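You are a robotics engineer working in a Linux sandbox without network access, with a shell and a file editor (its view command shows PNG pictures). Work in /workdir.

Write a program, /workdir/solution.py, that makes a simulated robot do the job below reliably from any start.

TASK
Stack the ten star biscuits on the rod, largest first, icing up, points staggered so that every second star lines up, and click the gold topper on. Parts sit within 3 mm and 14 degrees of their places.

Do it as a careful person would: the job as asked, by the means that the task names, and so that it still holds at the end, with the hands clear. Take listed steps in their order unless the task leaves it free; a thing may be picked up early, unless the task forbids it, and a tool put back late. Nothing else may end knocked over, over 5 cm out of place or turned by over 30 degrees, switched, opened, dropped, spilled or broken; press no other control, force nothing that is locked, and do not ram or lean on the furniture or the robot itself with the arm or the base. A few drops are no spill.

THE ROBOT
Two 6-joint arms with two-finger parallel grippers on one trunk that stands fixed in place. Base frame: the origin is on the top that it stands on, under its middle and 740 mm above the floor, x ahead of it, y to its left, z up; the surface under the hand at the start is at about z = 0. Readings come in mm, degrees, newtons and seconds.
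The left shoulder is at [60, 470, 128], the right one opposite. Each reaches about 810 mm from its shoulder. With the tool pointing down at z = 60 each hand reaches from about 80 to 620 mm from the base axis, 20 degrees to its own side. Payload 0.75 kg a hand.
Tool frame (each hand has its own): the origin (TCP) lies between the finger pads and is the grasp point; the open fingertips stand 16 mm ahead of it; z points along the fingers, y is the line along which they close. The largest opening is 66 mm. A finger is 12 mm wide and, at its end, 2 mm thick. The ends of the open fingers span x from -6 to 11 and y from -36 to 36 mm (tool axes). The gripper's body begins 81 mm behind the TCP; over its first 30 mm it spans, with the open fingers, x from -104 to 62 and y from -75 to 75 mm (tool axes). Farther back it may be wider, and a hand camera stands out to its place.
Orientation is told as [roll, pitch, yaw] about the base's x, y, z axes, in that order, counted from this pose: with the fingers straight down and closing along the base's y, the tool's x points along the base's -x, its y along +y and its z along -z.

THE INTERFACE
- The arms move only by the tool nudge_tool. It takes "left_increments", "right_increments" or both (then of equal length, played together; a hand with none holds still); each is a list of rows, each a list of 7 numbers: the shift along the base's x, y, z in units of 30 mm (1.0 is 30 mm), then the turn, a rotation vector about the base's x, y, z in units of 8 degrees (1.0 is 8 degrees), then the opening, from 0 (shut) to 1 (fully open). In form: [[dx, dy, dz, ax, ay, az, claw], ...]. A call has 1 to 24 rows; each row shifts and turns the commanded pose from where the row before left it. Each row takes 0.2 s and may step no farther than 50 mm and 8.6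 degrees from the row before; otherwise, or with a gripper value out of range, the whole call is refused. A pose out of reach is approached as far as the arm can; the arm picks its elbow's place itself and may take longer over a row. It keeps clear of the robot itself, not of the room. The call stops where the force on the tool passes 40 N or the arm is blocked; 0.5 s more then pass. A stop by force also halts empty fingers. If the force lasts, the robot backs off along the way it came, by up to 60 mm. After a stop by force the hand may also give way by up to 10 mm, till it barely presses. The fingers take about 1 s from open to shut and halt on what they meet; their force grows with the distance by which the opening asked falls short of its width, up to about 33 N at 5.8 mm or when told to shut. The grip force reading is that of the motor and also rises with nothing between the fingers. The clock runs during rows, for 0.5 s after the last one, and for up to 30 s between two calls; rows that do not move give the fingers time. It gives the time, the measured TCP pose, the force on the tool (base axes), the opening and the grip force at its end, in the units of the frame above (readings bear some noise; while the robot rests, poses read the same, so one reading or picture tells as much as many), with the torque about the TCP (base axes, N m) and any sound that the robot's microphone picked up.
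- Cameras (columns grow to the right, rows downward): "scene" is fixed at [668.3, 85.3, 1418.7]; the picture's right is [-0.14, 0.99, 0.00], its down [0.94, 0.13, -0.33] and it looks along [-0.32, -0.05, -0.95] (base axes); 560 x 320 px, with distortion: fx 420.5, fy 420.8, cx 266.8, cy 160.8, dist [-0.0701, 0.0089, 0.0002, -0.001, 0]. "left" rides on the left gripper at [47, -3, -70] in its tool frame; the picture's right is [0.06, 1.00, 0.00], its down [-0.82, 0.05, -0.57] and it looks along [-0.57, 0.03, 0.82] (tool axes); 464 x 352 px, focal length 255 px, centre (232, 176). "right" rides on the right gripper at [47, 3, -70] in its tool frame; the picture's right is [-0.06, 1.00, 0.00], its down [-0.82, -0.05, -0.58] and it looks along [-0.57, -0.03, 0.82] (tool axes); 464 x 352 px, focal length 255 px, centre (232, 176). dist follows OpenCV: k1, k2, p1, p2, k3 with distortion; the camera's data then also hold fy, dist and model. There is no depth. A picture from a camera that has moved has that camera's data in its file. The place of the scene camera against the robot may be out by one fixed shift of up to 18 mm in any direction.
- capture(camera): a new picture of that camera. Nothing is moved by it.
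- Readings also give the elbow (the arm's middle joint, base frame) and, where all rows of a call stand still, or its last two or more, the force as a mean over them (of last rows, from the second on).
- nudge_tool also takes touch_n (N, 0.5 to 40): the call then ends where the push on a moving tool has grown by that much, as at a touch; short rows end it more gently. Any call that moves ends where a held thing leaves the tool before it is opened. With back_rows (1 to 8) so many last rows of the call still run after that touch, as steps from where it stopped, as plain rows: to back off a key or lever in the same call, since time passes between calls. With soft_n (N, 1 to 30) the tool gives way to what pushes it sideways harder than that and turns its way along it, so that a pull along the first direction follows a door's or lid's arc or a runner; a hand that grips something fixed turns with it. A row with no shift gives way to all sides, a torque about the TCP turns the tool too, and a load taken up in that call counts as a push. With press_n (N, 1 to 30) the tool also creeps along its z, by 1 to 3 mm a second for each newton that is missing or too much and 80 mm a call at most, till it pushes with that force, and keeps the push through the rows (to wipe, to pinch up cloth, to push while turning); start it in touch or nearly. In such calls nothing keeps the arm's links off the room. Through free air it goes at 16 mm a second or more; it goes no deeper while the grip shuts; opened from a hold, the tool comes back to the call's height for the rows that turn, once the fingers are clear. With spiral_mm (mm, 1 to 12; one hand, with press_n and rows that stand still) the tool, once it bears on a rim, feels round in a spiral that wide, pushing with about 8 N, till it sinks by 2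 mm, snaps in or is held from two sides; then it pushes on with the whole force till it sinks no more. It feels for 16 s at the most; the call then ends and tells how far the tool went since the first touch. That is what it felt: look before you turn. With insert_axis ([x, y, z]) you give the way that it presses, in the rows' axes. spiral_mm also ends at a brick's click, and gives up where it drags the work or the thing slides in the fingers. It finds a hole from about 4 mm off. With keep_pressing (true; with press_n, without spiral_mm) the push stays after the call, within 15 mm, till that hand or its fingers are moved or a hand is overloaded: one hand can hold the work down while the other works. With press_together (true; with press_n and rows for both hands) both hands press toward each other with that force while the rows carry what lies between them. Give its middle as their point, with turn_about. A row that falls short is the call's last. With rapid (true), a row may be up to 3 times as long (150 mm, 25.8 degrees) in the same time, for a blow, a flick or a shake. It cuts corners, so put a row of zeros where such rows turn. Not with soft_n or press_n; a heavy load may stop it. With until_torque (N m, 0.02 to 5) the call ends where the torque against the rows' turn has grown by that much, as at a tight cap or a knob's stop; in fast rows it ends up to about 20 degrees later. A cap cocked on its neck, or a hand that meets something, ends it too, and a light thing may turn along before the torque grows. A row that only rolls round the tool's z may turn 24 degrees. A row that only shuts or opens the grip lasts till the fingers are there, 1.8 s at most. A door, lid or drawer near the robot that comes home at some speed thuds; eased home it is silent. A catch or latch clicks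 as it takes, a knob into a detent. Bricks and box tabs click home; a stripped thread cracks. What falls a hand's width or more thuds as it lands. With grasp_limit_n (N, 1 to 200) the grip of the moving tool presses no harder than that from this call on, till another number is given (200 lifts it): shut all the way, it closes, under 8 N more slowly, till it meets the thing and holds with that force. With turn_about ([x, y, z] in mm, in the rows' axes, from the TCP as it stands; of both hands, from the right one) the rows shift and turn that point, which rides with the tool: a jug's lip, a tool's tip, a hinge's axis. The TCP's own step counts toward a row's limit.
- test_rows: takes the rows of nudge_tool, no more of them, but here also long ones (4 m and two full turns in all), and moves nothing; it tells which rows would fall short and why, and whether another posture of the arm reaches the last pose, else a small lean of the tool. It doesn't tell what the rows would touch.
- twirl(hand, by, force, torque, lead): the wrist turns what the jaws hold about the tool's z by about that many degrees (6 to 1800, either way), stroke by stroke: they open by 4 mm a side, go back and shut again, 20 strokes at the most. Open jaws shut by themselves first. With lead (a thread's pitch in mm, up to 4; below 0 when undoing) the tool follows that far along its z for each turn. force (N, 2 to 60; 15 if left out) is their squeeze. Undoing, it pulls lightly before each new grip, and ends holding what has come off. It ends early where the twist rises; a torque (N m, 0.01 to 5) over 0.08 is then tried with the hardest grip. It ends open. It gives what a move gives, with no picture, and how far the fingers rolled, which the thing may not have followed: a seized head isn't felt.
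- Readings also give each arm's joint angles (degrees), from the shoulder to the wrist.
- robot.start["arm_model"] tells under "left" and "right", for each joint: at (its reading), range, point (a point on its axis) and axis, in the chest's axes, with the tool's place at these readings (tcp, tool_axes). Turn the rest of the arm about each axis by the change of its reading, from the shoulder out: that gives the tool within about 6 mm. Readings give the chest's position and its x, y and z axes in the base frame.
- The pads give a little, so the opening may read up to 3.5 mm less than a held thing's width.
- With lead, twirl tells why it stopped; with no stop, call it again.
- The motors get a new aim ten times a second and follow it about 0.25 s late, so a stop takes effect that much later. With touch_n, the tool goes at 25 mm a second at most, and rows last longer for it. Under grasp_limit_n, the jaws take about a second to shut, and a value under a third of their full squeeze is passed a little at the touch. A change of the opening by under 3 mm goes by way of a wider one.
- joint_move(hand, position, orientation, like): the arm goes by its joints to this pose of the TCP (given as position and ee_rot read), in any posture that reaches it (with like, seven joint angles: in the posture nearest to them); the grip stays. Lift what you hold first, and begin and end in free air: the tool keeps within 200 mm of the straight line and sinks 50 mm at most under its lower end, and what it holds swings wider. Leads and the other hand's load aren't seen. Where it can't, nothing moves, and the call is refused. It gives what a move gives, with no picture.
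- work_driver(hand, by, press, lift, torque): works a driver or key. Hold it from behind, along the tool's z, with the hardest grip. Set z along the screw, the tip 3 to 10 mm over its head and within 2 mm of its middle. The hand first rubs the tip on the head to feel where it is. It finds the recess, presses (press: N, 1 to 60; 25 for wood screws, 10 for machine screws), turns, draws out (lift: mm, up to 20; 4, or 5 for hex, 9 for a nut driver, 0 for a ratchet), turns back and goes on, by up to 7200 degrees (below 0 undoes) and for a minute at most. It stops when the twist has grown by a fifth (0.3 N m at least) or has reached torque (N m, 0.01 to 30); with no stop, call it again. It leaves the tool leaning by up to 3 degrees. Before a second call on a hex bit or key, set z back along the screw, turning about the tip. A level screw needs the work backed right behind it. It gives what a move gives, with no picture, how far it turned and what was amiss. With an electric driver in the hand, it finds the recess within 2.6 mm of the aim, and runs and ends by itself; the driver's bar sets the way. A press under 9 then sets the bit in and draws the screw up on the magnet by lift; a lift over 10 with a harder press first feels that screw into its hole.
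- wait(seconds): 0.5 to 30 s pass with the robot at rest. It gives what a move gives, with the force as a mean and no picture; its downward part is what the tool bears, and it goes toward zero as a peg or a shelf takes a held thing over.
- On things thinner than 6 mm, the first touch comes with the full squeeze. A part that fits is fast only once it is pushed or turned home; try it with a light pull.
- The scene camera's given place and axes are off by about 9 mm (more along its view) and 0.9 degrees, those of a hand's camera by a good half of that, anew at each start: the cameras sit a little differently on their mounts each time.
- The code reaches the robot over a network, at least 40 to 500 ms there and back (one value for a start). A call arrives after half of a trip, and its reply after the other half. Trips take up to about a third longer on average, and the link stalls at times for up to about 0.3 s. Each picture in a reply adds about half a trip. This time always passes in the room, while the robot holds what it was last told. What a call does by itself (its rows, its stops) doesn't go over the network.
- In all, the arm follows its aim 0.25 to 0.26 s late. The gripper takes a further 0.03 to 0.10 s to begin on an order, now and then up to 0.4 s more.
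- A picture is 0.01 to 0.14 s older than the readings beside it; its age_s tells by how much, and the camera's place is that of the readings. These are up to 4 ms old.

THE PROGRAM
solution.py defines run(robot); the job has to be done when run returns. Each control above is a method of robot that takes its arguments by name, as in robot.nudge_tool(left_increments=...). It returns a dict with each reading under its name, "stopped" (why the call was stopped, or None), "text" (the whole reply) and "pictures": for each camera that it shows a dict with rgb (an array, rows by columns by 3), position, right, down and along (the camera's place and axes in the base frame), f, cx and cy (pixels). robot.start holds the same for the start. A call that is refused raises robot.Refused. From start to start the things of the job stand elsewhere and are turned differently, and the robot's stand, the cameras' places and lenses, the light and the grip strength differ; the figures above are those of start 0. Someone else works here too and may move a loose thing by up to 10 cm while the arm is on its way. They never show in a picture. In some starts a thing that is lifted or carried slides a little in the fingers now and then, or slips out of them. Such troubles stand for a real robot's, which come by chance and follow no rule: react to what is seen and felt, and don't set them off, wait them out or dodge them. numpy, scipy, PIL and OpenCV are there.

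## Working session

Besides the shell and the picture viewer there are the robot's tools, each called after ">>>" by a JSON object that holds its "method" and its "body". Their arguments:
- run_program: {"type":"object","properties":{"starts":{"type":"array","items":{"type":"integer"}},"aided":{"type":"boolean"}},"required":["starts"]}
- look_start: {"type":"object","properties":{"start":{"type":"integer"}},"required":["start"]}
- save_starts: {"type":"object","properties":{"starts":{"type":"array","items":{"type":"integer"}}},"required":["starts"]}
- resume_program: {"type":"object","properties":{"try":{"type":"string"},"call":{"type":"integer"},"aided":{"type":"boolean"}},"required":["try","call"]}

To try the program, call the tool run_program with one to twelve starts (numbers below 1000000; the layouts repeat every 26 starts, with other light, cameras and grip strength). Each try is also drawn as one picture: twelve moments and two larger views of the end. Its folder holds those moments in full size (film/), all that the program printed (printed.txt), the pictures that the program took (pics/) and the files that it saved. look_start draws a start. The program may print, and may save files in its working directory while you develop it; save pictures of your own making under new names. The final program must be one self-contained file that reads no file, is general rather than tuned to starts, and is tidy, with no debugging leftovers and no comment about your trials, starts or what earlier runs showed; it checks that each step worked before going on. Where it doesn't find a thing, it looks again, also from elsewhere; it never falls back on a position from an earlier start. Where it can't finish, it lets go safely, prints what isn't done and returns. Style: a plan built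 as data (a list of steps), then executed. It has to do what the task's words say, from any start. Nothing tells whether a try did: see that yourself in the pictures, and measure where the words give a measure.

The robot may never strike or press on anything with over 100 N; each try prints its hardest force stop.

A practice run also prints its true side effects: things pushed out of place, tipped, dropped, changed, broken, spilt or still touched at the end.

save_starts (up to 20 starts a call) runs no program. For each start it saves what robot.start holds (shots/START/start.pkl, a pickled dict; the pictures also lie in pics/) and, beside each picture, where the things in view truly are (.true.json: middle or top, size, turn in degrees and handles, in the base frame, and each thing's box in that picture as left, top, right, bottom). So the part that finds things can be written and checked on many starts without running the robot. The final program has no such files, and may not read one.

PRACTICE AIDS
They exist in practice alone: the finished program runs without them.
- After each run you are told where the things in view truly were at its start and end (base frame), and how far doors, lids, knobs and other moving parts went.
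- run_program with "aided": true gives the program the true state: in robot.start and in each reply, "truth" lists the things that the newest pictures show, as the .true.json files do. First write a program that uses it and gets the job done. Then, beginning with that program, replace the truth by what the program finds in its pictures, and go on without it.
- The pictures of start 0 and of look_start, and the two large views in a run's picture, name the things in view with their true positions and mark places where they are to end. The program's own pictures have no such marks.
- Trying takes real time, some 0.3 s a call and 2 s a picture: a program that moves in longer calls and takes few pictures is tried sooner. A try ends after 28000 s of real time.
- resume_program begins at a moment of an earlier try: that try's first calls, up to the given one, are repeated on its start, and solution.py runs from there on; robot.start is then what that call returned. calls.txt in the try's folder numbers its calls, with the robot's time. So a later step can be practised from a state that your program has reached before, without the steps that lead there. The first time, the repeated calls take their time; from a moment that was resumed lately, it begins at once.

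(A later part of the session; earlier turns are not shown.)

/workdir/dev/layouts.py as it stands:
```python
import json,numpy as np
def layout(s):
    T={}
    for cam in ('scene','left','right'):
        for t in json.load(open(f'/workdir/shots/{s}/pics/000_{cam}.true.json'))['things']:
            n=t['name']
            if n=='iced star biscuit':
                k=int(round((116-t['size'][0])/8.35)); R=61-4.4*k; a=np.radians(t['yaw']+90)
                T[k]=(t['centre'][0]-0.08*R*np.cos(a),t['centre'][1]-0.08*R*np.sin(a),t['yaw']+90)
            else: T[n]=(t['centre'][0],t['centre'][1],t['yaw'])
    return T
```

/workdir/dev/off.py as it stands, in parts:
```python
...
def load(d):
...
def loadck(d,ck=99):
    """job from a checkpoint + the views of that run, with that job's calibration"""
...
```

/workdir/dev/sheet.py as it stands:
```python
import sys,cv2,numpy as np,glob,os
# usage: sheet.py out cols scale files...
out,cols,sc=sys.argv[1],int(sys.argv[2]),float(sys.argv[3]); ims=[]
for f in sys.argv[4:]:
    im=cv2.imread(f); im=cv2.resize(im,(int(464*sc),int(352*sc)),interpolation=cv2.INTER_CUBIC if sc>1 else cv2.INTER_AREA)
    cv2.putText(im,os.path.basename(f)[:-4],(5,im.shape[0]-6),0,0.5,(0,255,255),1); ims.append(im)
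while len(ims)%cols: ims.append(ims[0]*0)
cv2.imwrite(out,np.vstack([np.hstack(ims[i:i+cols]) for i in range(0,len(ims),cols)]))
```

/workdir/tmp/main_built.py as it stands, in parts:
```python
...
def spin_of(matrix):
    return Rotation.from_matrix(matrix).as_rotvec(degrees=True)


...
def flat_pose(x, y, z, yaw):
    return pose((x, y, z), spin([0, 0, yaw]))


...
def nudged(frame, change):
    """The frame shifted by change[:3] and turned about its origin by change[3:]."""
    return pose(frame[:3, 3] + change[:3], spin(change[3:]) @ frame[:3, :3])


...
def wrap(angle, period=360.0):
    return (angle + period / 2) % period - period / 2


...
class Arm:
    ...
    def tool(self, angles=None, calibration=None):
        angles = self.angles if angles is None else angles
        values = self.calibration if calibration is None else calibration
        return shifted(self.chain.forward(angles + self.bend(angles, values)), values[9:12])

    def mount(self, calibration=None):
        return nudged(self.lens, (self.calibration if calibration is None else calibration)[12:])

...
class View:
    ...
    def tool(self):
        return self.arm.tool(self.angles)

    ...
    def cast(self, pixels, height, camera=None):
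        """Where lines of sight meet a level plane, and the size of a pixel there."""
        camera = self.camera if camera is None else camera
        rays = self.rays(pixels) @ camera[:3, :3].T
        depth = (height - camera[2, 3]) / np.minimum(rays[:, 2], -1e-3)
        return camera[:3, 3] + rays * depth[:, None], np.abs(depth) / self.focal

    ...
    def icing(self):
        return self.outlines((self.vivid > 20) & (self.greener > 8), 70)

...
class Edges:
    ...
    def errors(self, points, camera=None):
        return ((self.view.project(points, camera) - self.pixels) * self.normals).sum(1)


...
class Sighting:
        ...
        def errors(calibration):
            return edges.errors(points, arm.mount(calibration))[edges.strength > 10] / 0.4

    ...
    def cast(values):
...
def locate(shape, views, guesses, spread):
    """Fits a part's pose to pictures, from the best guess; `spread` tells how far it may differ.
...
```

```bash
cd /workdir && cat src/g_job.py; cat dev/drive.py dev/wrap.py dev/off.py dev/lg.sh
```

```text
# ---------------------------------------------------------------- the job

# Azimuth, radius and height of the tool from its shoulder, then its swivel, lean and side tilt.
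SURVEY = [(-5, 200, 280, 20, -15, 0), (-5, 190, 290, -35, -15, -15), (25, 410, 300, 35, -15, 15),
          (35, 430, 240, -35, 20, 0), (40, 440, 300, -35, -10, -15), (45, 560, 220, 0, 25, 0),
          (40, 450, 230, 35, 20, 0), (80, 280, 230, 20, -25, -15), (85, 260, 250, -35, -20, 15),
          (85, 200, 310, -20, 20, 0), (80, 230, 290, -35, -20, -15), (35, 200, 310, 35, -20, 15)]
PARKED = (0, 260, 250, 0, 0, 0)
SQUEEZE = 200.0


def polar_posture(arm, azimuth, radius, height, swivel, lean, tilt):
    sense = arm.chain.sense
    position = arm.chain.shoulder * [1, 1, 0] + radius * direction(sense * azimuth) + [0, 0, height]
    return arm.chain.inverse(pose(position, hand_turn(sense * (azimuth + swivel), lean) @ spin([sense * tilt, 0, 0])))


def turned(frame, angle):
    return frame @ flat_pose(0, 0, 0, angle)


def yaw_of(frame):
    return bearing(frame[:3, 0])


def strain(postures):
    """How awkward postures are: a stretched elbow, a twisted wrist."""
    postures = np.array(postures)
    return (np.maximum(0, 50 - postures[:, 2].min()) / 12) ** 2 + (np.abs(postures[:, 5]).max() / 60) ** 2


class Job:
    def __init__(self, robot):
        self.robot = robot
        self.arms = [Arm(robot, side) for side in ("left", "right")]
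        self.room = Room(self.arms)
        self.stars = [Star(k) for k in range(STARS)]
        self.topper = Topper()
        self.tip_heights = {arm: [] for arm in self.arms}

    # -------- looking

    def park(self, arm):
        posture = polar_posture(arm, *PARKED)
        if np.abs(arm.angles - posture).max() > 5:
            self.room.go(arm, posture)

    def sweep(self, arm):
        views = []
        for place in SURVEY:
            arm.travel(polar_posture(arm, *place))
            views.append(arm.look())
        self.park(arm)
        return views

    def survey(self):
        """Looks over the table, calibrates both arms on the stars and maps all things."""
        for arm in self.arms:
            self.park(arm)
        sweeps = [self.sweep(arm) for arm in self.arms]
        fingers = [find_fingers(arm, views) for arm, views in zip(self.arms, sweeps)]
        seen = [[star for view in views for star in flat_stars(view)] for views in sweeps]
        for arm, errors, sightings in zip(self.arms, fingers, seen):
            for reach in (55, 30):
                adjust([arm], [errors], group(sightings, reach))
        adjust(self.arms, fingers, group(sum(seen, []), 60))
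        known = self.identify(sum(seen, []))
        adjust(self.arms, fingers, list(known.values()), [star.notch for star in known])
        views = sum(sweeps, [])
        for star, sightings in known.items():
            x, y, yaw, _ = max(sightings, key=lambda s: s.share - s.misfit).place
            self.room.loose[star] = flat_pose(x, y, 0, yaw)
        self.room.tip = find_rod(views)
        self.room.loose[self.topper] = find_topper(views)

    def identify(self, sightings):
        """The sightings of each star, told by its size."""
        known = {}
        for members in sorted(group(sightings, 20), key=len):
            size = np.median([sighting.place[3] for sighting in members])
            star = min(self.stars, key=lambda s: abs(s.notch - size))
            if abs(star.notch - size) < 0.9 and in_reach(members[0].place):
                known[star] = members
        return known

    # -------- planning

    def ways(self, arm, part, frames, grasp, heights):
        """Those of a part's frames, with their cost, at which the hand can work through all heights."""
        pieces = hand_pieces(part.opening)
        found = []
        for frame in frames:
            postures = [arm.posture(shifted(frame @ grasp, [0, 0, height])) for height in heights]
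            if all(posture is not None for posture in postures):
                gap = self.room.clearance(arm, postures, pieces, part).min()
                if gap > 0.5:
                    found.append((strain(postures) + (np.maximum(0, 12 - gap) / 4) ** 2, frame))
        return sorted(found, key=lambda way: way[0])

    def seats(self, part):
        """The poses on the rod that are right for a part."""
        if part is self.topper or part.k == 0:
            yaws = range(0, 360, 15)
        else:
            yaws = yaw_of(self.room.stack[self.stars[0]]) + 36 * part.k + np.arange(0, 360, 72)
        return [flat_pose(*self.room.tip[:2], part.seat, yaw) for yaw in yaws]

    def ways_on(self, arm, part, grasp):
        return self.ways(arm, part, self.seats(part), grasp, np.linspace(3, ROD_TOP + 25 - part.seat, 4))

    def choose(self, part):
        """The arm, the part's frame and the grasp with which it is best taken to the rod."""
        place = self.room.loose[part]
        frames = [turned(place, angle) for angle in range(0, 360, part.period)]
        options = []
        for arm in self.arms:
            for lean in part.leans:
                grasp = part.grasp(lean)
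                picks = self.ways(arm, part, frames, grasp, (0, 25, 55))
                puts = self.ways_on(arm, part, grasp) if picks else []
                if puts:
                    options.append((picks[0][0] + puts[0][0] + ((lean - 24) / 10) ** 2, arm, picks[0][1], lean))
        if not options:
            raise Trouble(f"no arm reaches {part.name} and the rod")
        return min(options, key=lambda option: option[0])[1:]

    # -------- picking

    def sight(self, arm, part, frame):
        """The part's pose on the table, from a new picture."""
        guesses = [nudged(frame, [dx, dy, 0, 0, 0, 0]) for dx in (-4, 0, 4) for dy in (-4, 0, 4)]
        found, share = locate(part, [arm.look()], guesses, [6, 6, 1.0, 0.4, 0.4, 10])
        if share < 0.6:
            raise Trouble(f"{part.name} is not where it was")
        self.room.loose[part] = frame = flat_pose(*found[:3, 3], yaw_of(found))
        return frame

    def feel(self, arm, view=None):
        """Measures how the hand holds its part."""
        view = view or arm.look()
        frame, share = locate(arm.part, [view], [view.tool @ arm.held], [3, 3, 3, 5, 5, 5])
        if share < 0.5:
            raise Trouble(f"{arm.part.name} is not in the hand as it was")
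        arm.held = np.linalg.inv(view.tool) @ frame

    def enter(self, arm, star, frame, lean):
        """Brings the fingertips down into two notches of a star, anew where they land on it."""
        gate, drift = star.grasp(lean, entering=True), np.zeros(3)
        for _ in range(12):
            arm.glide(shifted(frame @ gate, [0, 0, 14]))
            frame = self.sight(arm, star, frame)
            arm.hover(frame @ gate, TIP_BACK, 3.5)
            if star.k < 2:
                frame = self.sight(arm, star, frame)
            arm.centre(shifted(frame @ gate, -drift), TIP_BACK, max(0.5, (star.opening - star.span) / 7))
            if any(arm.plunge(frame @ gate, TIP_BACK, 3.0) > 1.5 for _ in range(2)):
                break
            drift += arm.miss(frame @ gate, TIP_BACK)[:3] * [-0.4, -0.4, 0]
        else:
            raise Trouble(f"the fingers keep landing on {star.name}")
        goal = frame @ star.grasp(lean)
        if star.tight:
            arm.glide(shifted(goal, [0, 0, 4.7]), 1.5)
            depth = arm.plunge(goal, TIP_BACK, 0)
            if depth < -4.2:
                depth = arm.plunge(goal, TIP_BACK, -1.5)
        else:
            arm.glide(shifted(goal, [0, 0, 1.5]), 2.5)
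            depth = arm.plunge(goal, TIP_BACK, 0)
        return frame

    def pick(self, part):
        arm, frame, lean = self.choose(part)
        for other in self.arms:
            if other is not arm:
                self.park(other)
        arm.claw = 1.0
        self.room.go(arm, arm.posture(shifted(frame @ part.grasp(lean), [0, 0, 55])))
        frame = self.sight(arm, part, frame)
        arm.claw = part.opening / OPENING
        frame = self.enter(arm, part, frame, lean)
        arm.grip(0, grasp_limit_n=SQUEEZE)
        arm.part, arm.held = part, np.linalg.inv(arm.tool()) @ frame
        del self.room.loose[part]
        arm.glide(shifted(arm.tool(), [0, 0, 45]))
        self.feel(arm)
        return arm

    # -------- stacking

    def aim(self, arm, seat):
        """Looks at the rod's tip from both sides, past the part in the hand."""
        views = []
        for side in (-1, 1):
            frame = flat_pose(*self.room.tip[:2], ROD_TOP + 55, yaw_of(seat)) @ flat_pose(-10, 32 * side, 0, 0)
            goal = frame @ np.linalg.inv(arm.held)
            inward = -direction(bearing(goal[:3, 3] - arm.chain.shoulder))
            postures = (arm.posture(shifted(goal, back * inward)) for back in range(0, 60, 10))
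            self.room.go(arm, next(posture for posture in postures if posture is not None))
            views.append(arm.look())
            self.feel(arm, views[-1])
        tip, share = fit_rod(views, self.room.tip, [4, 4, 2], min(70, ROD_TOP - arm.part.seat - 4))
        if share < 0.5:
            raise Trouble("the rod is not where it was")
        self.room.tip = tip
        return tip

    def put(self, arm):
        part = arm.part
        ways = self.ways_on(arm, part, np.linalg.inv(arm.held))
        if not ways:
            raise Trouble(f"{part.name} cannot reach the rod as it is held")
        yaw = yaw_of(ways[0][1])
        tip = self.aim(arm, ways[0][1])

        def at(height):
            return flat_pose(*tip[:2], height, yaw) @ np.linalg.inv(arm.held)

        for attempt in range(6):
            arm.glide(at(tip[2] + 18))
            self.feel(arm)
            hole = arm.held[:3, 3]
            arm.hover(at(tip[2]), hole, 3.5)
            arm.centre(at(tip[2]), hole, 0.55)
            if arm.plunge(at(tip[2]), hole, 4.0) > 1 and arm.plunge(at(tip[2]), hole, 7.0) > 4.5:
                break
            self.feel(arm)
        else:
            raise Trouble(f"{part.name} does not go onto the rod")
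        self.feel(arm)
        if part is self.topper:
            return
        for height in np.linspace(tip[2] - 7, part.seat + 2.5, 2 + int((tip[2] - part.seat) / 35))[1:]:
            arm.glide(at(height), 5)
            self.feel(arm)
        arm.grip(part.opening)
        arm.part = None
        self.room.stack[part] = flat_pose(*tip[:2], part.seat, yaw)
        arm.look()
        arm.glide(shifted(arm.tool(), [0, 0, 16]), 4)
        arm.glide(arm.tool() @ pose([0, 0, -50]))
        locate(part, [arm.look()], [self.room.stack[part]], [3, 3, 5, 2, 2, 8])

    def stack(self, k):
        self.put(self.pick(self.stars[k]))

    def crown(self):
        self.put(self.pick(self.topper))

    def withdraw(self):
        for arm in self.arms:
            self.park(arm)


PLAN = [("survey",), *[("stack", k) for k in range(STARS)], ("crown",), ("withdraw",)]


def run(robot):
    job = Job(robot)
    for step, *arguments in PLAN:
        getattr(job, step)(*arguments)
"""dev driver: logging + checkpoints around the real program"""
import os; os.environ.setdefault('OMP_NUM_THREADS','1')
import sys,pickle,functools,traceback,time,numpy as np
import wrap
np.set_printoptions(precision=2,suppress=True,linewidth=200)
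def instrument(m,robot,out):
    def log(*a): print(f'[{robot.n}]',*a,file=out); out.flush()
    def brief(F): return np.r_[F[:3,3],m.spin_of(F[:3,:3]@m.spin([0,0,-m.bearing(F[:3,0])]))[:2],m.bearing(F[:3,0])]
    def after(obj,name,fn):
        f=getattr(obj,name)
        @functools.wraps(f)
        def g(*a,**k):
            r=f(*a,**k)
            try: fn(r,*a,**k)
            except Exception as e: log('logfail',name,repr(e))
            return r
        setattr(obj,name,g)
    def loc(r,shape,views,*a,**k):
        v=views[-1]; H=np.linalg.inv(v.tool)@r[0]; lev=m.hand_turn(0,24)
        log('  locate',shape.name,brief(r[0]).round(1),'%.2f'%r[1],'in hand',brief(m.pose((0,0,0),lev)@H).round(1),'w',v.width)
    after(m,'locate',loc)
    after(m,'fit_rod',lambda r,views,g,*a,**k:log('  rod',r[0],'share %.2f'%r[1],len(views)))
    def err(arm,goal):
        T=arm.tool();p=arm.held[:3,3] if arm.part else m.TIP_FRONT;B=m.spin([0,0,-m.bearing(-goal[:3,0])])
        return np.r_[B@(m.carry(T,p)-m.carry(goal,p)),B@m.difference(T,goal)[3:]]
    after(m.Arm,'glide',lambda r,arm,goal,*a,**k:log(' glide z=%.1f'%goal[2,3],'err',err(arm,goal).round(1),'F',arm.force))
    def err2(arm,goal,p):
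        B=m.spin([0,0,-m.bearing(-goal[:3,0])]); e=-arm.miss(goal,p); return np.r_[B@e[:3],B@e[3:]].round(1)
    after(m.Arm,'centre',lambda r,arm,goal,p,*a,**k:log(' centre','err',err2(arm,goal,p),'q',arm.angles.round(0)))
    after(m.Arm,'plunge',lambda r,arm,goal,p,d:log(' plunge %.1f'%d,'err',err2(arm,goal,p),'F',arm.force))
    after(m.Arm,'grip',lambda r,arm,w,**k:log(' grip %.1f'%w,'->',arm.width,arm.reply[arm.side+'_grip_force']))
    def ch(r,job,part,*a,**k): log('choose',part.name,r[0].side,brief(r[1]),'lean',r[2])
    after(m.Job,'choose',ch)
    fol=m.Arm.follow; rec=open('follow.pkl','wb')
    def follow(arm,postures,**k):
        b,l=arm.angles.copy(),arm.lag.copy(); fol(arm,postures,**k)
        rows=robot.last.get(arm.side+'_increments'); pickle.dump(dict(n=robot.n,side=arm.side,before=b,lag=l,path=np.array(postures),after=arm.angles,lag2=arm.lag,F=arm.force,load=arm.chain.load(b),held=bool(arm.part)),rec); rec.flush()
    m.Arm.follow=follow
    init=m.Trouble.__init__
    def ti(s,*a): init(s,*a); log('TROUBLE',*a)
    m.Trouble.__init__=ti
    return log
def drive(robot,plan=None,resume=None,patch=None):
    """resume=(run dir, step index)"""
    m=wrap.build(True); robot=wrap.Logged(robot); out=open('log.txt','w'); log=instrument(m,robot,out); m.log=log
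    if patch: patch(m)
    first=0
    if resume:
        first=resume[1]; robot.n,job=pickle.load(open(f'/workdir/runs/{resume[0]}/ck{first}.pkl','rb')); job.robot=robot
        for a in job.arms: a.robot=robot
        for st in job.stars: st.__init__(st.k)
    else: job=m.Job(robot)
    for i,(step,*args) in list(enumerate(plan(m) if plan else m.PLAN))[first:]:
        pickle.dump((robot.n,job),open(f'ck{i}.pkl','wb')); log('=== step',i,step if isinstance(step,str) else '',args)
        try:
            if callable(step): step(job,*args)
            elif hasattr(job,'attempt'):
                if not job.attempt(step,*args): break
            else: getattr(job,step)(*args)
        except Exception as e:
            traceback.print_exc(file=out); print('failed at',step,args,repr(e)); break
    pickle.dump((robot.n,job),open(f'ck99.pkl','wb'))
    out.close()
"""dev harness: logs replies, builds main from src/*.py"""
import glob,pickle,time,types,sys,os
def source(): return ''.join(open(f).read() for f in sorted(glob.glob('/workdir/src/*.py')))
def build(save=False):
    m=types.ModuleType('main'); sys.modules['main']=m; s=source()
    path='/workdir/tmp/main_built.py'
    if save: path=os.path.abspath('main_built.py')
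    open(path,'w').write(s); exec(compile(s,path,'exec'),m.__dict__); return m
class Logged:
    def __init__(s,robot): s._r=robot; s.start=robot.start; s.Refused=robot.Refused; s.n=0; s.f=open('replies.pkl','wb'); pickle.dump(('start',{},robot.start),s.f)
    def __getattr__(s,name):
        if name.startswith('__'): raise AttributeError(name)
        fn=getattr(s._r,name)
        def call(**kw):
            r=fn(**kw); s.n+=1; s.last=kw; pickle.dump((name,kw,r),s.f); s.f.flush(); return r
        return call
    def __reduce__(s): return (str,('robot',))
def replies(d):
    f=open(d+'/replies.pkl','rb'); out=[]
    while True:
        try: out.append(pickle.load(f))
        except EOFError: return out
import sys,pickle; sys.path.insert(0,'/workdir/dev')
import wrap; m=wrap.build(); import numpy as np, cv2
from layouts import layout
np.set_printoptions(precision=2,suppress=True,linewidth=170)
class R: pass
def load(d):
    rep=wrap.replies(d); r=R(); r.start=rep[0][2]
    arms={s:m.Arm(r,s) for s in('left','right')}; views=[]
    for i,(name,kw,x) in enumerate(rep[1:],1):
        if name=='capture':
            if kw['camera']=='scene': continue
            a=arms[kw['camera']]; v=m.View(a,x['pictures'][a.side],a.angles); v.n=i; views.append(v)
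        elif 'left_position' in x:
            for a in arms.values():
                if a.side+'_increments' in kw or name=='wait': a.read(x)
    return r,arms,views
def draw(v,pts=(),scale=2,cols=((0,0,255),(255,0,0),(0,255,255),(255,0,255))):
    im=cv2.resize(v.rgb.astype(np.uint8)[:,:,::-1],None,fx=scale,fy=scale,interpolation=cv2.INTER_CUBIC)
    for P,c in zip(pts,cols):
        for p in np.reshape(P,(-1,2)):
            if np.isfinite(p).all() and np.abs(p).max()<3000: cv2.circle(im,(int(p[0]*scale),int(p[1]*scale)),1,c,-1)
    return im
def sheet(ims,cols,out='/workdir/tmp/a.png'):
    ims=list(ims)
    while len(ims)%cols: ims.append(ims[0]*0)
    cv2.imwrite(out,np.vstack([np.hstack(ims[i:i+cols]) for i in range(0,len(ims),cols)]))
def loadck(d,ck=99):
    """job from a checkpoint + the views of that run, with that job's calibration"""
    _,job=pickle.load(open(f'/workdir/runs/{d}/ck{ck}.pkl','rb')); rep=wrap.replies('/workdir/runs/'+d); views={}
    first=min(int(l[1:l.index(']')]) for l in open(f'/workdir/runs/{d}/log.txt') if l[0]=='[')
    arms={a.side:a for a in job.arms}
    for i,(name,kw,x) in enumerate(rep):
        if name=='capture':
            if kw['camera']=='scene': continue
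            a=arms[kw['camera']]; p=x['pictures'][a.side]; q=a.chain.refine(m.camera_pose(p)@np.linalg.inv(a.lens),a.angles); views[first+i]=m.View(a,p,q)
        elif 'left_position' in x:
            for a in arms.values(): a.read(x)
    return job,views
#!/bin/sh
# lg.sh RUN [from [to]] : compact log
grep -v '^ *\(File\|~\|\^\)' /workdir/runs/$1*/log.txt | sed 's/  */ /g; s/\[ /[/g; s/ \]/]/g' | awk -v a=${2:-0} -v b=${3:-99999} '{n=substr($1,2)+0; if (substr($1,1,1)!="[" || (n>=a && n<=b)) print}' | cut -c1-150
```

```bash
cd /workdir && ls runs && dev/lg.sh 021 | tail -70; cat solution.py; ls runs/021*/ runs/021*/film | head -60
```

```text
002_start1
004_start0
005_start0
006_start0
007_start0
007_start3
008_start3
009_start0
009_start1
009_start11
009_start6
010_start0
010_start1
011_start1
012_start1
013_start1
014_start1
015_start1
016_start1
017_start1
018_start1
019_start1
020_start1
021_start1
[52] === step 1 stack [0]
[52] choose star 1 right [302.89 -343.56 0. 0. 0. -41.63] lean 36
[54] locate star 1 [304.2 -343.1 0.2 0.2 -0.2 -41.7] 1.00 in hand [2.8 6.4 -78.2 1.3 12.7 0.1] w 65.9
[55] glide z=44.2 err [-0.7 0.1 1.1 -0.2 -0. -0.3] F [0.1 1.6 6.]
[56] locate star 1 [304.1 -342.5 0.5 0.2 -0.3 -41.6] 1.00 in hand [6.5 0.3 -47. 0.5 12. 0.3] w 65.9
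[57] glide z=37.0 err [0.7 -0.9 -0.5 0.2 -0.2 0.1] F [-0.3 2.3 5.7]
[58] plunge -3.5 err [0.3 1.4 3.2 0.1 -0.2 0.] F [0.8 1.5 5.7]
[59] locate star 1 [303.7 -342.1 0.6 0.2 -0.3 -41.6] 1.00 in hand [8.2 -1.4 -35.5 0.3 12.1 0.] w 65.9
[60] centre err [0. 1. 2.4 -0.1 -0.2 0.1] q [57. 3. 138. -45. 55. 128.]
[61] plunge 3.0 err [0.3 -0.5 -3.3 -1. -0.5 0.2] F [-0.8 1.9 7.8]
[62] glide z=26.1 err [0.3 -1.5 0. -0.6 0.1 -0.1] F [6.1 6.6 -4.]
[63] plunge 0.0 err [-0.4 -1.4 3.4 -0.7 -0.5 0.4] F [-3.7 -0.4 20.]
[64] grip 0.0 -> 65.1 31.0
[65] glide z=69.6 err [-1.4 -2.9 -4.2 -0.5 0.5 -0.3] F [0.7 -1.3 -10.4]
[66] locate star 1 [298.2 -342.9 41.5 0.5 -0. -42.] 1.00 in hand [12.3 -0.1 -27.9 1.7 12.3 -0.6] w 65.0
[68] locate star 1 [285.1 -23.6 195.7 -1.5 2.1 60.1] 0.97 in hand [11.5 -0.2 -27.6 1.9 12.6 -0.7] w 65.1
[70] locate star 1 [231.3 9.1 208.5 -0.4 -0.2 60.2] 1.00 in hand [11.5 -0.1 -27.7 1.9 12.7 -0.6] w 65.1
[70] rod [262.96 1.24 151.06] share 0.98 2
[71] glide z=193.5 err [-0.1 2.7 0.6 -0.1 -0.1 -0.3] F [0.2 1.2 5.3]
[72] locate star 1 [261.2 2.4 169.5 0.1 -0.2 59.6] 1.00 in hand [11.4 -0.1 -27.7 1.9 12.7 -0.7] w 65.1
[73] glide z=182.0 err [-0.3 -1.2 0.3 -0.3 -0.1 0.2] F [-0.5 1.4 4.4]
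[74] plunge -3.5 err [-0.1 -1.6 4.9 -0.3 -0. 0.2] F [-0.7 0.5 5.7]
[75] plunge -3.5 err [0.8 -2.2 2.2 -0.3 0.1 0.2] F [-0.2 -0.5 3.7]
[77] centre err [-0.6 -0.2 1.1 -0.1 0.5 0.3] q [70. 7. 99. -10. 38. 13.]
[78] plunge 4.0 err [0.4 0.3 0.2 0. 0.4 0.3] F [-2.2 -0.9 11.2]
[79] locate star 1 [263.9 1.7 150.9 -0.4 0.1 60.2] 1.00 in hand [11.6 -0.2 -27.9 1.8 12.7 -0.8] w 65.1
[80] glide z=193.7 err [-0.9 0.6 -2.7 -0.1 0.4 0.5] F [1. 2.2 -7.4]
[81] locate star 1 [262.2 0.6 166.6 -0.3 0.1 60.6] 1.00 in hand [11.5 -0.2 -27.8 1.9 12.7 -0.7] w 65.1
[82] glide z=182.1 err [-1.5 -0.6 -2. -0.3 0.4 0.1] F [0.2 -1.1 4.1]
[83] centre err [-0.6 -0.1 4.4 -0.1 0.1 0.1] q [70. 6. 99. -11. 38. 13.]
[84] plunge 4.0 err [0.1 0.2 -0.1 -0. 0.5 0.1] F [-5.6 -11.7 4.2]
[85] locate star 1 [263.4 1.5 150.9 -0.6 0. 60.] 1.00 in hand [11.5 -0.2 -27.8 1.8 12.8 -0.8] w 65.0
[86] glide z=193.7 err [1.3 -0.8 -3.6 -0. 0.2 -0.] F [-0.2 1.7 -8.2]
[87] locate star 1 [264.8 1.6 165.8 -0.2 0.2 60.1] 1.00 in hand [11.4 -0.1 -27.8 2. 12.8 -0.7] w 65.0
[88] glide z=182.1 err [-0.5 -0.5 -0.7 -0.1 0.2 -0.] F [0.1 1.1 4.6]
[89] plunge -3.5 err [-0.8 -0.7 -0.6 -0.2 0.9 -0.1] F [-3.7 -7.9 0.2]
[91] centre err [0. -0.1 0.4 -0.2 0.6 -0.3] q [70. 7. 99. -11. 38. 14.]
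[92] plunge 4.0 err [0.1 0.2 -0.3 -0.1 0.6 -0.3] F [-0.7 -2.3 10.1]
[93] locate star 1 [263.3 1.3 150.8 -0.7 0.1 59.4] 1.00 in hand [11.5 -0.2 -27.9 1.8 12.8 -0.9] w 65.0
[94] glide z=193.7 err [-0.1 -0.4 -1.1 0.2 0.3 -0.1] F [-0.1 1.6 -8.3]
[95] locate star 1 [263.8 0.6 168.4 -0. 0.4 60.1] 1.00 in hand [11.4 -0.2 -27.9 2. 12.8 -0.8] w 65.0
[96] glide z=182.2 err [-0.6 -0.8 -1.4 0.1 0.3 0.1] F [1. 0.7 5.]
[97] plunge -3.5 err [-0.7 -1.8 2.4 -0.2 0.5 -0.] F [-0.1 -1.4 4.]
[105] centre err [0.2 0.7 3.6 -0.1 0.3 0.2] q [70. 6. 99. -11. 38. 13.]
[106] plunge 4.0 err [0.1 0.4 -0.1 -0.4 0.7 0.1] F [-2.3 -7.1 8.2]
[107] locate star 1 [262.9 1.4 150.6 -1. -0.1 59.9] 1.00 in hand [11.5 -0.2 -28. 1.9 12.9 -0.9] w 65.0
[108] glide z=193.8 err [1.4 0.8 -2.2 -0. 0.2 -0.] F [0.5 1.1 -8.3]
[109] locate star 1 [263.4 2.1 167.7 -0.2 0.2 60.1] 1.00 in hand [11.3 -0.1 -27.9 2.1 12.9 -0.7] w 65.0
[110] glide z=182.2 err [-0.3 0.5 -1. -0.1 0.2 0.1] F [0.6 0.6 4.9]
[111] plunge -3.5 err [-0.3 0.6 3.2 -0.2 0.2 0.1] F [0.5 -0.4 4.6]
[113] centre err [0.2 -0.3 3.1 -0.1 0.3 0.2] q [70. 6. 99. -11. 38. 13.]
[114] plunge 4.0 err [0.7 0.4 0.3 -0.1 0.5 0.6] F [-4.9 -14. 5.2]
[115] locate star 1 [263.7 2. 151. -0.6 -0. 60.4] 1.00 in hand [11.3 -0.2 -28. 2. 12.9 -1.] w 65.0
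[116] glide z=193.8 err [0.5 -0. -2.4 -0.1 0.2 0.1] F [1.2 2.1 -8.8]
[117] locate star 1 [263.6 1.8 167.1 -0.2 0.1 60.2] 1.00 in hand [11.2 -0.2 -27.9 2.1 12.9 -0.9] w 65.0
[118] glide z=182.2 err [0.4 0.3 -0.2 -0.3 0.2 0.3] F [1.5 1.6 5.]
[119] plunge -3.5 err [-0.8 -0.2 1. -0.4 0.7 0.2] F [-0.8 -5.6 0.2]
[122] centre err [0.4 0.1 1.1 -0.2 0.3 -0.1] q [70. 7. 99. -11. 38. 14.]
[123] plunge 4.0 err [0.6 0.3 0.4 -0.1 0.3 -0.1] F [-1.5 -5.6 8.9]
[124] locate star 1 [263.5 1.8 151.1 -0.3 -0. 59.8] 1.00 in hand [11.2 -0.2 -27.9 2.1 12.9 -0.9] w 65.0
[124] TROUBLE star 1 does not go onto the rod
Traceback (most recent call last):
main.Trouble: star 1 does not go onto the rod
import sys; sys.path.insert(0,'/workdir/dev')
import drive, numpy as np
def run(robot): drive.drive(robot,lambda m:m.PLAN[:4],('010_start1',1),patch=None)
runs/021_start1/:
calls.txt
ck1.pkl
ck99.pkl
film
film.png
follow.pkl
log.txt
main_built.py
pics
printed.txt
replies.pkl
solution.py

runs/021_start1/film:
00_89s.png
01_97s.png
02_104s.png
03_122s.png
04_130s.png
05_138s.png
06_146s.png
07_156s.png
08_165s.png
09_184s.png
10_195s.png
11_202s.png
```

View /workdir/start0/pics/000_scene.png

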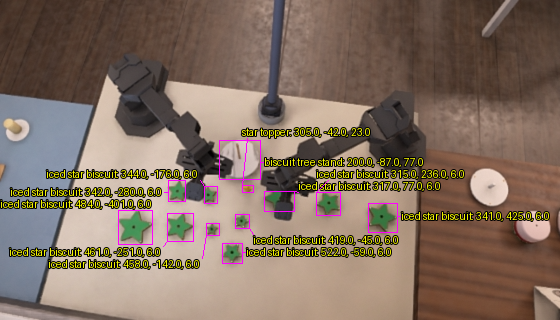

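```bash
cd /workdir && ls runs/021_start1/pics | head -40; cat runs/021_start1/printed.txt | head; cat tmp/s1.py tmp/s2.py tmp/r1.py
```

```text
070_right.json
070_right.png
072_right.json
072_right.png
076_right.json
076_right.png
084_right.json
084_right.png
087_right.json
087_right.png
089_right.json
089_right.png
091_right.json
091_right.png
100_right.json
100_right.png
102_right.json
102_right.png
107_right.json
107_right.png
109_right.json
109_right.png
116_right.json
116_right.png
118_right.json
118_right.png
132_right.json
132_right.png
134_right.json
134_right.png
141_right.json
141_right.png
143_right.json
143_right.png
151_right.json
151_right.png
failed at stack [0] Trouble('star 1 does not go onto the rod')
import sys; sys.path.insert(0,'/workdir/dev')
from off import *
from scipy.optimize import least_squares
from scipy.sparse import lil_matrix
job0,_=loadck('010_start1',1); arms={a.side:a for a in job0.arms}; stars=job0.stars
obs=[]; poses={}
def add(v,k,key,F,close):
    st=stars[k]; o=np.vstack([np.zeros((0,2))]+[a for a,_ in v.icing()])
    if not len(o): return
    F2,q=m.locate(st,[v],[F],[3,3,1,.4,.4,5])
    e,s=st.errors(v,o,np.linalg.inv(v.camera)@F2); o=o[(np.abs(e)<1.2)&s]
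    if q<.85 or len(o)<40: return
    obs.append((v,k,key,o[::1+len(o)//(120 if close else 50)],close)); poses.setdefault(key,np.r_[F2[:2,3],m.yaw_of(F2)]); return m.flat_pose(*F2[:2,3],0,m.yaw_of(F2))
_,V=loadck('010_start1',1)
for n,v in V.items():
    if n>52: continue
    v.arm=arms[v.arm.side]
    for st in stars:
        F=job0.room.loose[st]
        if v.shows(v.project(F[:3,3][None])).all(): add(v,st.k,(st.k,0),F,False)
print(len(obs))
for run,k,lo,hi in (('012_start1',3,0,110),('012_start1',7,111,999),('016_start1',3,0,210),('017_start1',0,0,999),('018_start1',0,0,999),('019_start1',0,0,999),('020_start1',0,0,140),('021_start1',0,0,60),('015_start1',0,0,60)):
    _,V=loadck(run,1); key=(k,0); F=job0.room.loose[stars[k]]; cnt=0
    rep=wrap.replies('/workdir/runs/'+run); a=arms['right']
    for i,(name,kw,x) in enumerate(rep):
        n=52+i
        if not lo<=n<=hi: continue
        if name=='nudge_tool' and 'right_increments' in kw:
            a.read(x)
            if m.carry(a.tool(),m.TIP_BACK)[2]<12.5: key=(k,run,n); low=True
            else: low=False
            if x['right_grip_force']>2: low=True; key=(k,run,n)
        if name=='capture' and not low:
            v=V[n]; v.arm=a
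            F2,q=m.locate(stars[k],[v],[m.nudged(F,[p,r,0,0,0,0]) for p in(-6,0,6) for r in(-6,0,6)],[6,6,1,.4,.4,8]); r=add(v,k,key,m.flat_pose(*F2[:2,3],0,m.yaw_of(F2)),True)
            if r is not None: F=r
print(len(obs),len(poses))
pickle.dump((job0,[(v.arm.side,v.angles,v.rays(o),v.focal,k,key,close) for v,k,key,o,close in obs],poses),open('/workdir/tmp/obs1.pkl','wb'))
import sys; sys.path.insert(0,'/workdir/dev')
from off import *
from scipy.optimize import least_squares
job,obs,poses=pickle.load(open('/workdir/tmp/obs1.pkl','rb')); arms={a.side:a for a in job.arms}; keys=list(poses)
cal0=np.r_[arms['left'].calibration,arms['right'].calibration]
R_=np.vstack([o[2] for o in obs]); I=np.concatenate([[i]*len(o[2]) for i,o in enumerate(obs)]); K=np.array([o[4] for o in obs])[I]; PI=np.array([keys.index(o[5]) for o in obs]); A=np.array([o[1] for o in obs]); L=np.array([o[0]=='left' for o in obs]); CL=np.array([o[6] for o in obs])
def res(x,fix,split=False):
    cal=x[:36]; notch=x[36:46]; t,fl,hole,blur=x[46:50]; P=x[50:].reshape(-1,3)
    if fix: t=0
    C=np.zeros((len(obs),4,4))
    for s,sel,c in(('left',L,cal[:18]),('right',~L,cal[18:])): C[sel]=arms[s].tool(A[sel],c)@arms[s].mount(c)
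    F=np.array([np.linalg.inv(m.flat_pose(p[0],p[1],0,p[2])) for p in P])[PI]@C; F=F[I]
    def err(rays):
        d=np.einsum('nij,nj->ni',F[:,:3,:3],rays); E=[]
        for h in(12,12-t):
            p=F[:,:3,3]+d*((h-F[:,2,3])/d[:,2])[:,None]; r=np.hypot(p[:,0],p[:,1]); a=np.abs(m.wrap(np.arctan2(p[:,1],p[:,0]),.4*np.pi)); f=np.radians(fl)
            E.append(np.where(r<(hole+notch[K])/2,hole-r,r*np.sin(a+f)-notch[K]*np.sin(.2*np.pi+f)))
        return np.minimum(*E)
    e=err(R_); s=.02/255; g=np.hypot(err(R_+[s,0,0])-e,err(R_+[0,s,0])-e)/.02; e=e/g-blur
    if split: return e
    return np.r_[e/.4,(cal-cal0)/np.tile(np.r_[m.Arm.SPREAD[:12],.15,.15,.15,.1,.1,.1],2)]
for fix in(1,0):
    x0=np.r_[cal0,m.ICING_NOTCH,.5,24.8,5.6,0,np.concatenate([poses[k] for k in keys])]
    x=m.solve(lambda x:(res(x,fix),[]),x0,(3,),7); e=res(x,fix,True)
    print('rms close %.3f far %.3f'%(e[CL[I]].std(),e[~CL[I]].std()),'t,flank,hole,blur',x[46:50]); print(' notch-model',x[36:46]-m.ICING_NOTCH); print(' cal',x[18:36]-cal0[18:])
import sys; sys.path.insert(0,'/workdir/dev')
from off import *
job,V=loadck('021_start1'); tip=job.room.tip; print(tip, job.arms[1].calibration)
ims=[]
for n in (68,70,72,79,81,124):
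    v=V[n]; c=v.camera; away=m.direction(m.bearing(tip-c[:3,3])); aside=np.cross([0,0,1],away)
    P=np.array([tip+s*4*aside-[0,0,d] for s in(-1,1) for d in range(0,141,10)]); P=np.vstack([P,m.ring(4,0)+tip,m.ring(70,12,40)+tip*[1,1,0]])
    ims.append(draw(v,[v.project(P)],scale=1.4)); print(n,c[:3,3])
sheet(ims,3)
for ns in ((68,70),(68,),(70,),(68,70,72,81,87),):
    for L in (30,70,130): print(ns,L,*m.fit_rod([V[n] for n in ns],tip,[4,4,2],L))
```

```bash
cd /workdir && python dev/sheet.py tmp/a.png 3 1.3 runs/021_start1/pics/084_right.png runs/021_start1/pics/087_right.png runs/021_start1/pics/089_right.png runs/021_start1/pics/091_right.png runs/021_start1/pics/100_right.png runs/021_start1/pics/072_right.png
```

```text
(no output)
```

View /workdir/tmp/a.png

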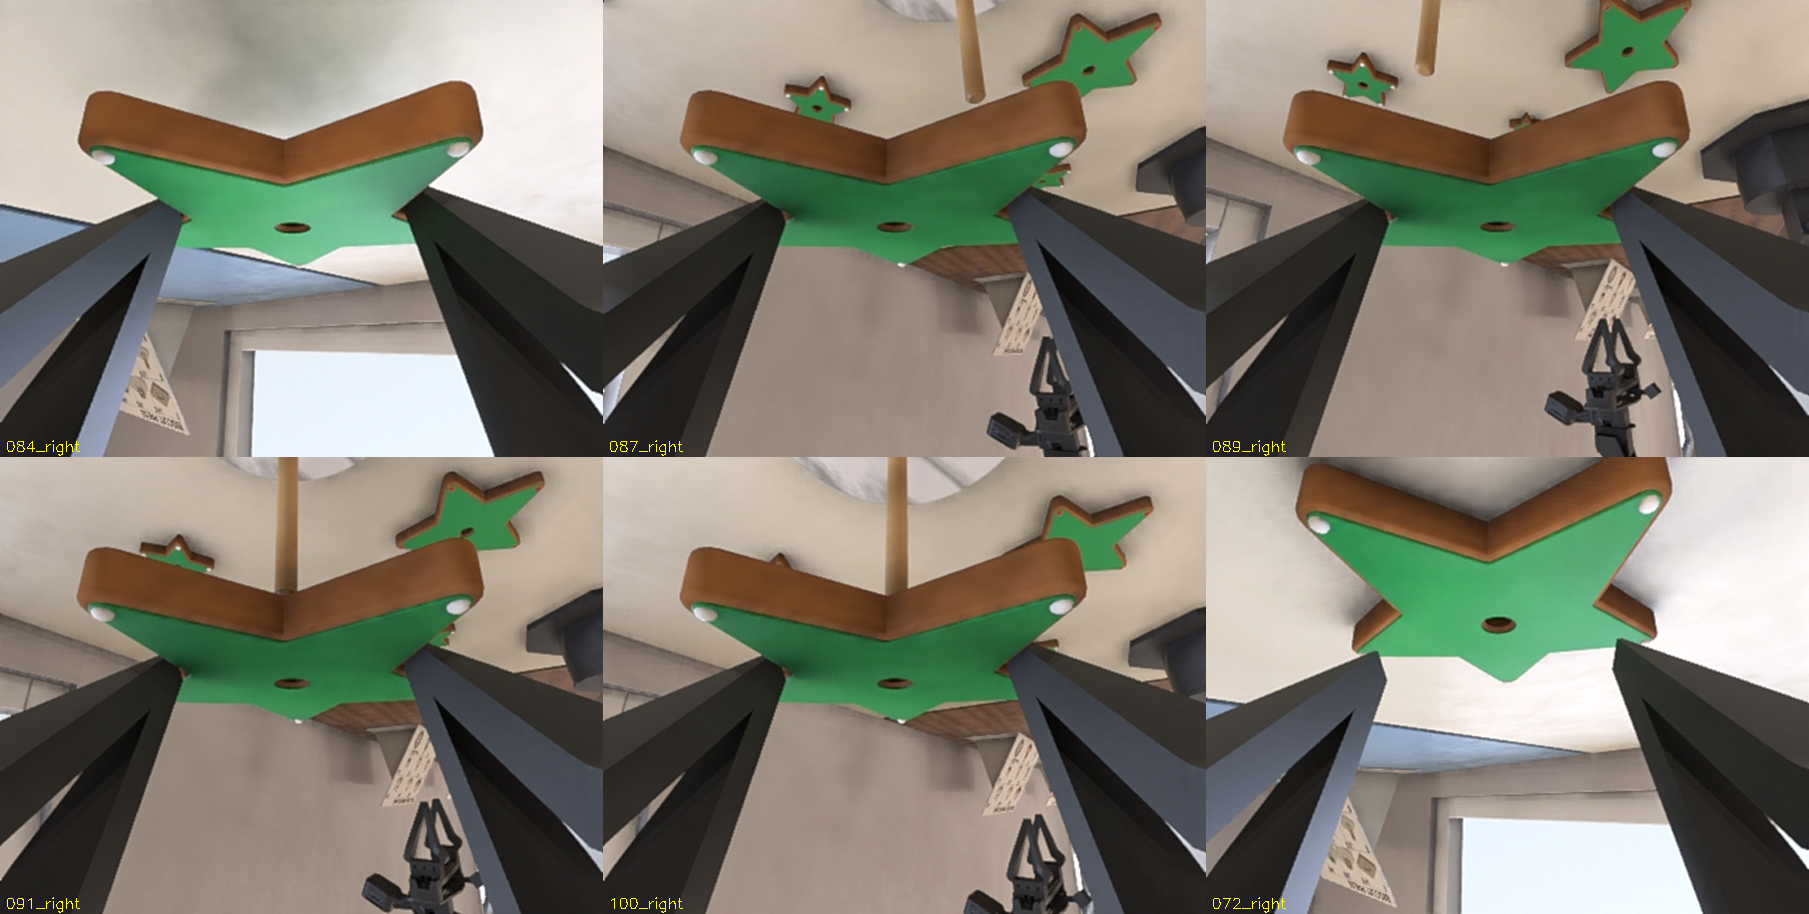

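```bash
cd /workdir && cat > tmp/t1.py <<'E'
import sys; sys.path.insert(0,'/workdir/dev')
from off import *
job,V=loadck('021_start1'); arm=job.arms[1]; st=job.stars[0]
v=V[79]; F0=v.tool@arm.held
F0,_=m.locate(st,[v],[F0],[3,3,3,5,5,5])
print('cam in star',(np.linalg.inv(F0)@v.camera)[:3,3])
def ie(points,notch):
    radius=np.hypot(points[:,0],points[:,1]); angle=np.abs(m.wrap(np.arctan2(points[:,1],points[:,0]),.4*np.pi))
    flank=radius*np.sin(angle+m.FLANK)-notch*np.sin(.2*np.pi+m.FLANK)
    return np.where(radius<(m.ICING_HOLE+notch)/2,m.ICING_HOLE-radius,flank)
def t(name):
    F,q=m.locate(st,[v],[F0],[3,3,3,5,5,5]); D=np.linalg.inv(F0)@F
    o=np.vstack([a for a,_ in v.icing()]); e,s=st.errors(v,o,np.linalg.inv(v.camera)@F); g=s&(np.abs(e)<1.5)
    print(name,D[:3,3],m.spin_of(D[:3,:3]),'rms %.3f mean %.3f'%(e[g].std(),e[g].mean()),g.sum()); return F,o,e,g
t('base'); m.icing_error=ie; t('sign')
for f in(24.0,24.5,25.3): m.FLANK=np.radians(f); t('flank %.1f'%f)
m.FLANK=np.radians(24.5); st.notch+=.2; t('notch+.2'); st.notch-=.2
F,o,e,g=t('x')
P=v.cast(o[g],12,np.linalg.inv(F)@v.camera)[0]
a=np.degrees(np.arctan2(P[:,1],P[:,0]))%360; r=np.hypot(P[:,0],P[:,1])
for s in range(10):
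    sel=(a//36==s)&(r>15)
    if sel.sum()>3: print(s,sel.sum(),[ '%.2f'%e[g][sel&(r>lo)&(r<=lo+6)].mean() if (sel&(r>lo)&(r<=lo+6)).any() else '-' for lo in range(30,56,6)])
for s in range(4):
    sel=((a+45)%360//90==s)&(r<15); print('hole',s,sel.sum(),e[g][sel].mean())
im=cv2.resize(v.rgb.astype(np.uint8)[40:230,50:400,::-1],None,fx=4.5,fy=4.5,interpolation=cv2.INTER_CUBIC); cv2.imwrite('tmp/a.png',im)
E
python tmp/t1.py
```

```text
cam in star [-97.26   6.1   44.25]
base [ 0. -0. -0.] [-0.  0.  0.] rms 0.251 mean -0.269 728
sign [ 0.48 -0.03 -0.23] [0.02 0.12 0.01] rms 0.301 mean 0.130 719
flank 24.0 [ 1.85 -0.09 -0.7 ] [0.01 0.11 0.02] rms 0.253 mean 0.256 705
flank 24.5 [ 1.08 -0.07 -0.43] [0.04 0.1  0.03] rms 0.265 mean 0.197 713
flank 25.3 [-0.28  0.05  0.03] [0.02 0.11 0.02] rms 0.380 mean 0.074 731
notch+.2 [ 1.62 -0.08 -0.61] [0.03 0.11 0.03] rms 0.263 mean 0.161 715
x [ 1.08 -0.07 -0.43] [0.04 0.1  0.03] rms 0.265 mean 0.197 713
0 41 ['-0.01', '-0.07', '0.12', '0.06', '-0.05']
1 57 ['0.18', '0.10', '0.23', '0.48', '-']
2 10 ['0.10', '-', '-', '-', '-']
3 53 ['0.05', '-', '0.28', '0.31', '-']
4 155 ['0.22', '0.12', '0.27', '0.19', '0.14']
5 158 ['0.08', '0.20', '0.15', '0.09', '0.09']
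6 70 ['-0.24', '-0.07', '0.08', '0.16', '-']
8 55 ['0.30', '0.30', '0.19', '0.27', '-']
9 45 ['0.13', '0.07', '-0.03', '0.22', '-0.31']
hole 0 20 0.11045599880951293
hole 1 15 0.5093577583735958
hole 2 18 1.225392946119709
hole 3 13 0.69655478510477
```

View /workdir/tmp/a.png

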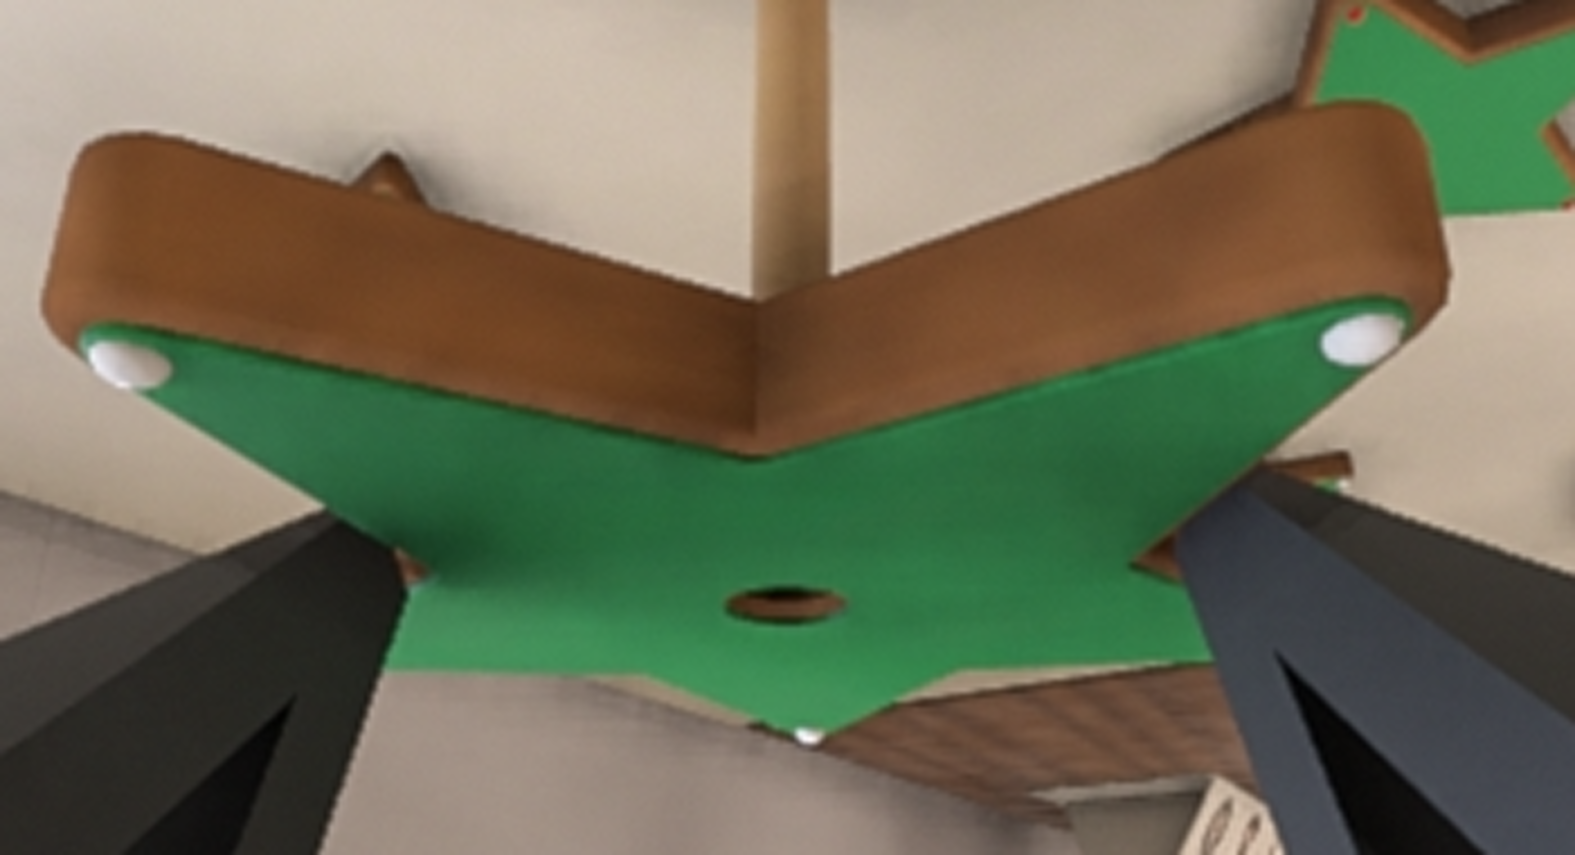

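```bash
cd /workdir && cat > tmp/t2.py <<'E'
import sys; sys.path.insert(0,'/workdir/dev')
from off import *
from scipy.optimize import least_squares
job,obs,poses=pickle.load(open('/workdir/tmp/obs1.pkl','rb')); arms={a.side:a for a in job.arms}
O=[]
for side,q,rays,f,k,key,close in obs:
    if close:
        a=arms[side]; p=poses[key]; O.append((k,rays,np.linalg.inv(m.flat_pose(p[0],p[1],0,p[2]))@a.tool(q)@a.mount(),'table'))
job2,V=loadck('021_start1'); arm=job2.arms[1]; st=job2.stars[0]
for n in (66,68,70,72,79,85,100,124):
    if n not in V: continue
    v=V[n]; F,_=m.locate(st,[v],[v.tool@arm.held],[3,3,3,5,5,5]); o=np.vstack([a for a,_ in v.icing()]); e,s=st.errors(v,o,np.linalg.inv(v.camera)@F); g=s&(np.abs(e)<2)
    O.append((0,v.rays(o[g]),np.linalg.inv(F)@v.camera,'hand'))
def err(k,rays,C,t,fl,hole,blur):
    n=m.ICING_NOTCH[k]
    def e(r_):
        d=r_@C[:3,:3].T; E=[]
        for h in(12,12-t):
            p=C[:3,3]+d*((h-C[2,3])/d[:,2])[:,None]; r=np.hypot(p[:,0],p[:,1]); a=np.abs(m.wrap(np.arctan2(p[:,1],p[:,0]),.4*np.pi)); f=np.radians(fl)
            E.append(np.where(r<(hole+n)/2,hole-r,r*np.sin(a+f)-n*np.sin(.2*np.pi+f)))
        return np.minimum(*E)
    e0=e(rays); s=.02/255
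    return e0/(np.hypot(e(rays+[s,0,0])-e0,e(rays+[0,s,0])-e0)/.02)-blur
for k,kind in((0,'hand'),(0,'table'),(3,'table'),(7,'table')):
    S=[o for o in O if o[0]==k and o[3]==kind][:10]
    if not S: continue
    def res(x): return np.concatenate([err(k,o[1],np.linalg.inv(m.nudged(np.eye(4),x[4+6*i:10+6*i]))@o[2],*x[:4]) for i,o in enumerate(S)])
    r=least_squares(res,np.r_[.5,24.7,5.6,0,np.zeros(6*len(S))],loss='soft_l1',f_scale=.2)
    print(k,kind,len(S),'t,flank,hole,blur',r.x[:4],'rms %.3f'%res(r.x).std(),'shift',r.x[4:].reshape(-1,6).mean(0),'cam',S[0][2][:3,3])
E
python tmp/t2.py
```

```text
0 hand 7 t,flank,hole,blur [ 1.01 24.77  5.09 -1.05] rms 0.220 shift [ 1.47 -0.02  0.07  0.   -0.    0.05] cam [-97.52   6.2   44.88]
0 table 10 t,flank,hole,blur [ 0.2  24.76  5.64 -0.16] rms 6.862 shift [ 0.09 -0.01  0.06  0.05  0.01 -0.03] cam [-23.49  96.95  82.65]
3 table 10 t,flank,hole,blur [ 0.26 24.6   5.57 -0.24] rms 0.151 shift [ 0.91  0.66 -1.27  0.01 -0.03  0.14] cam [-32.24 -83.06 103.72]
7 table 4 t,flank,hole,blur [-0.67 24.73  5.11 -1.11] rms 0.196 shift [ 0.56  0.48  0.76  0.27 -0.01 -0.08] cam [-28.11 -73.52 130.05]
```

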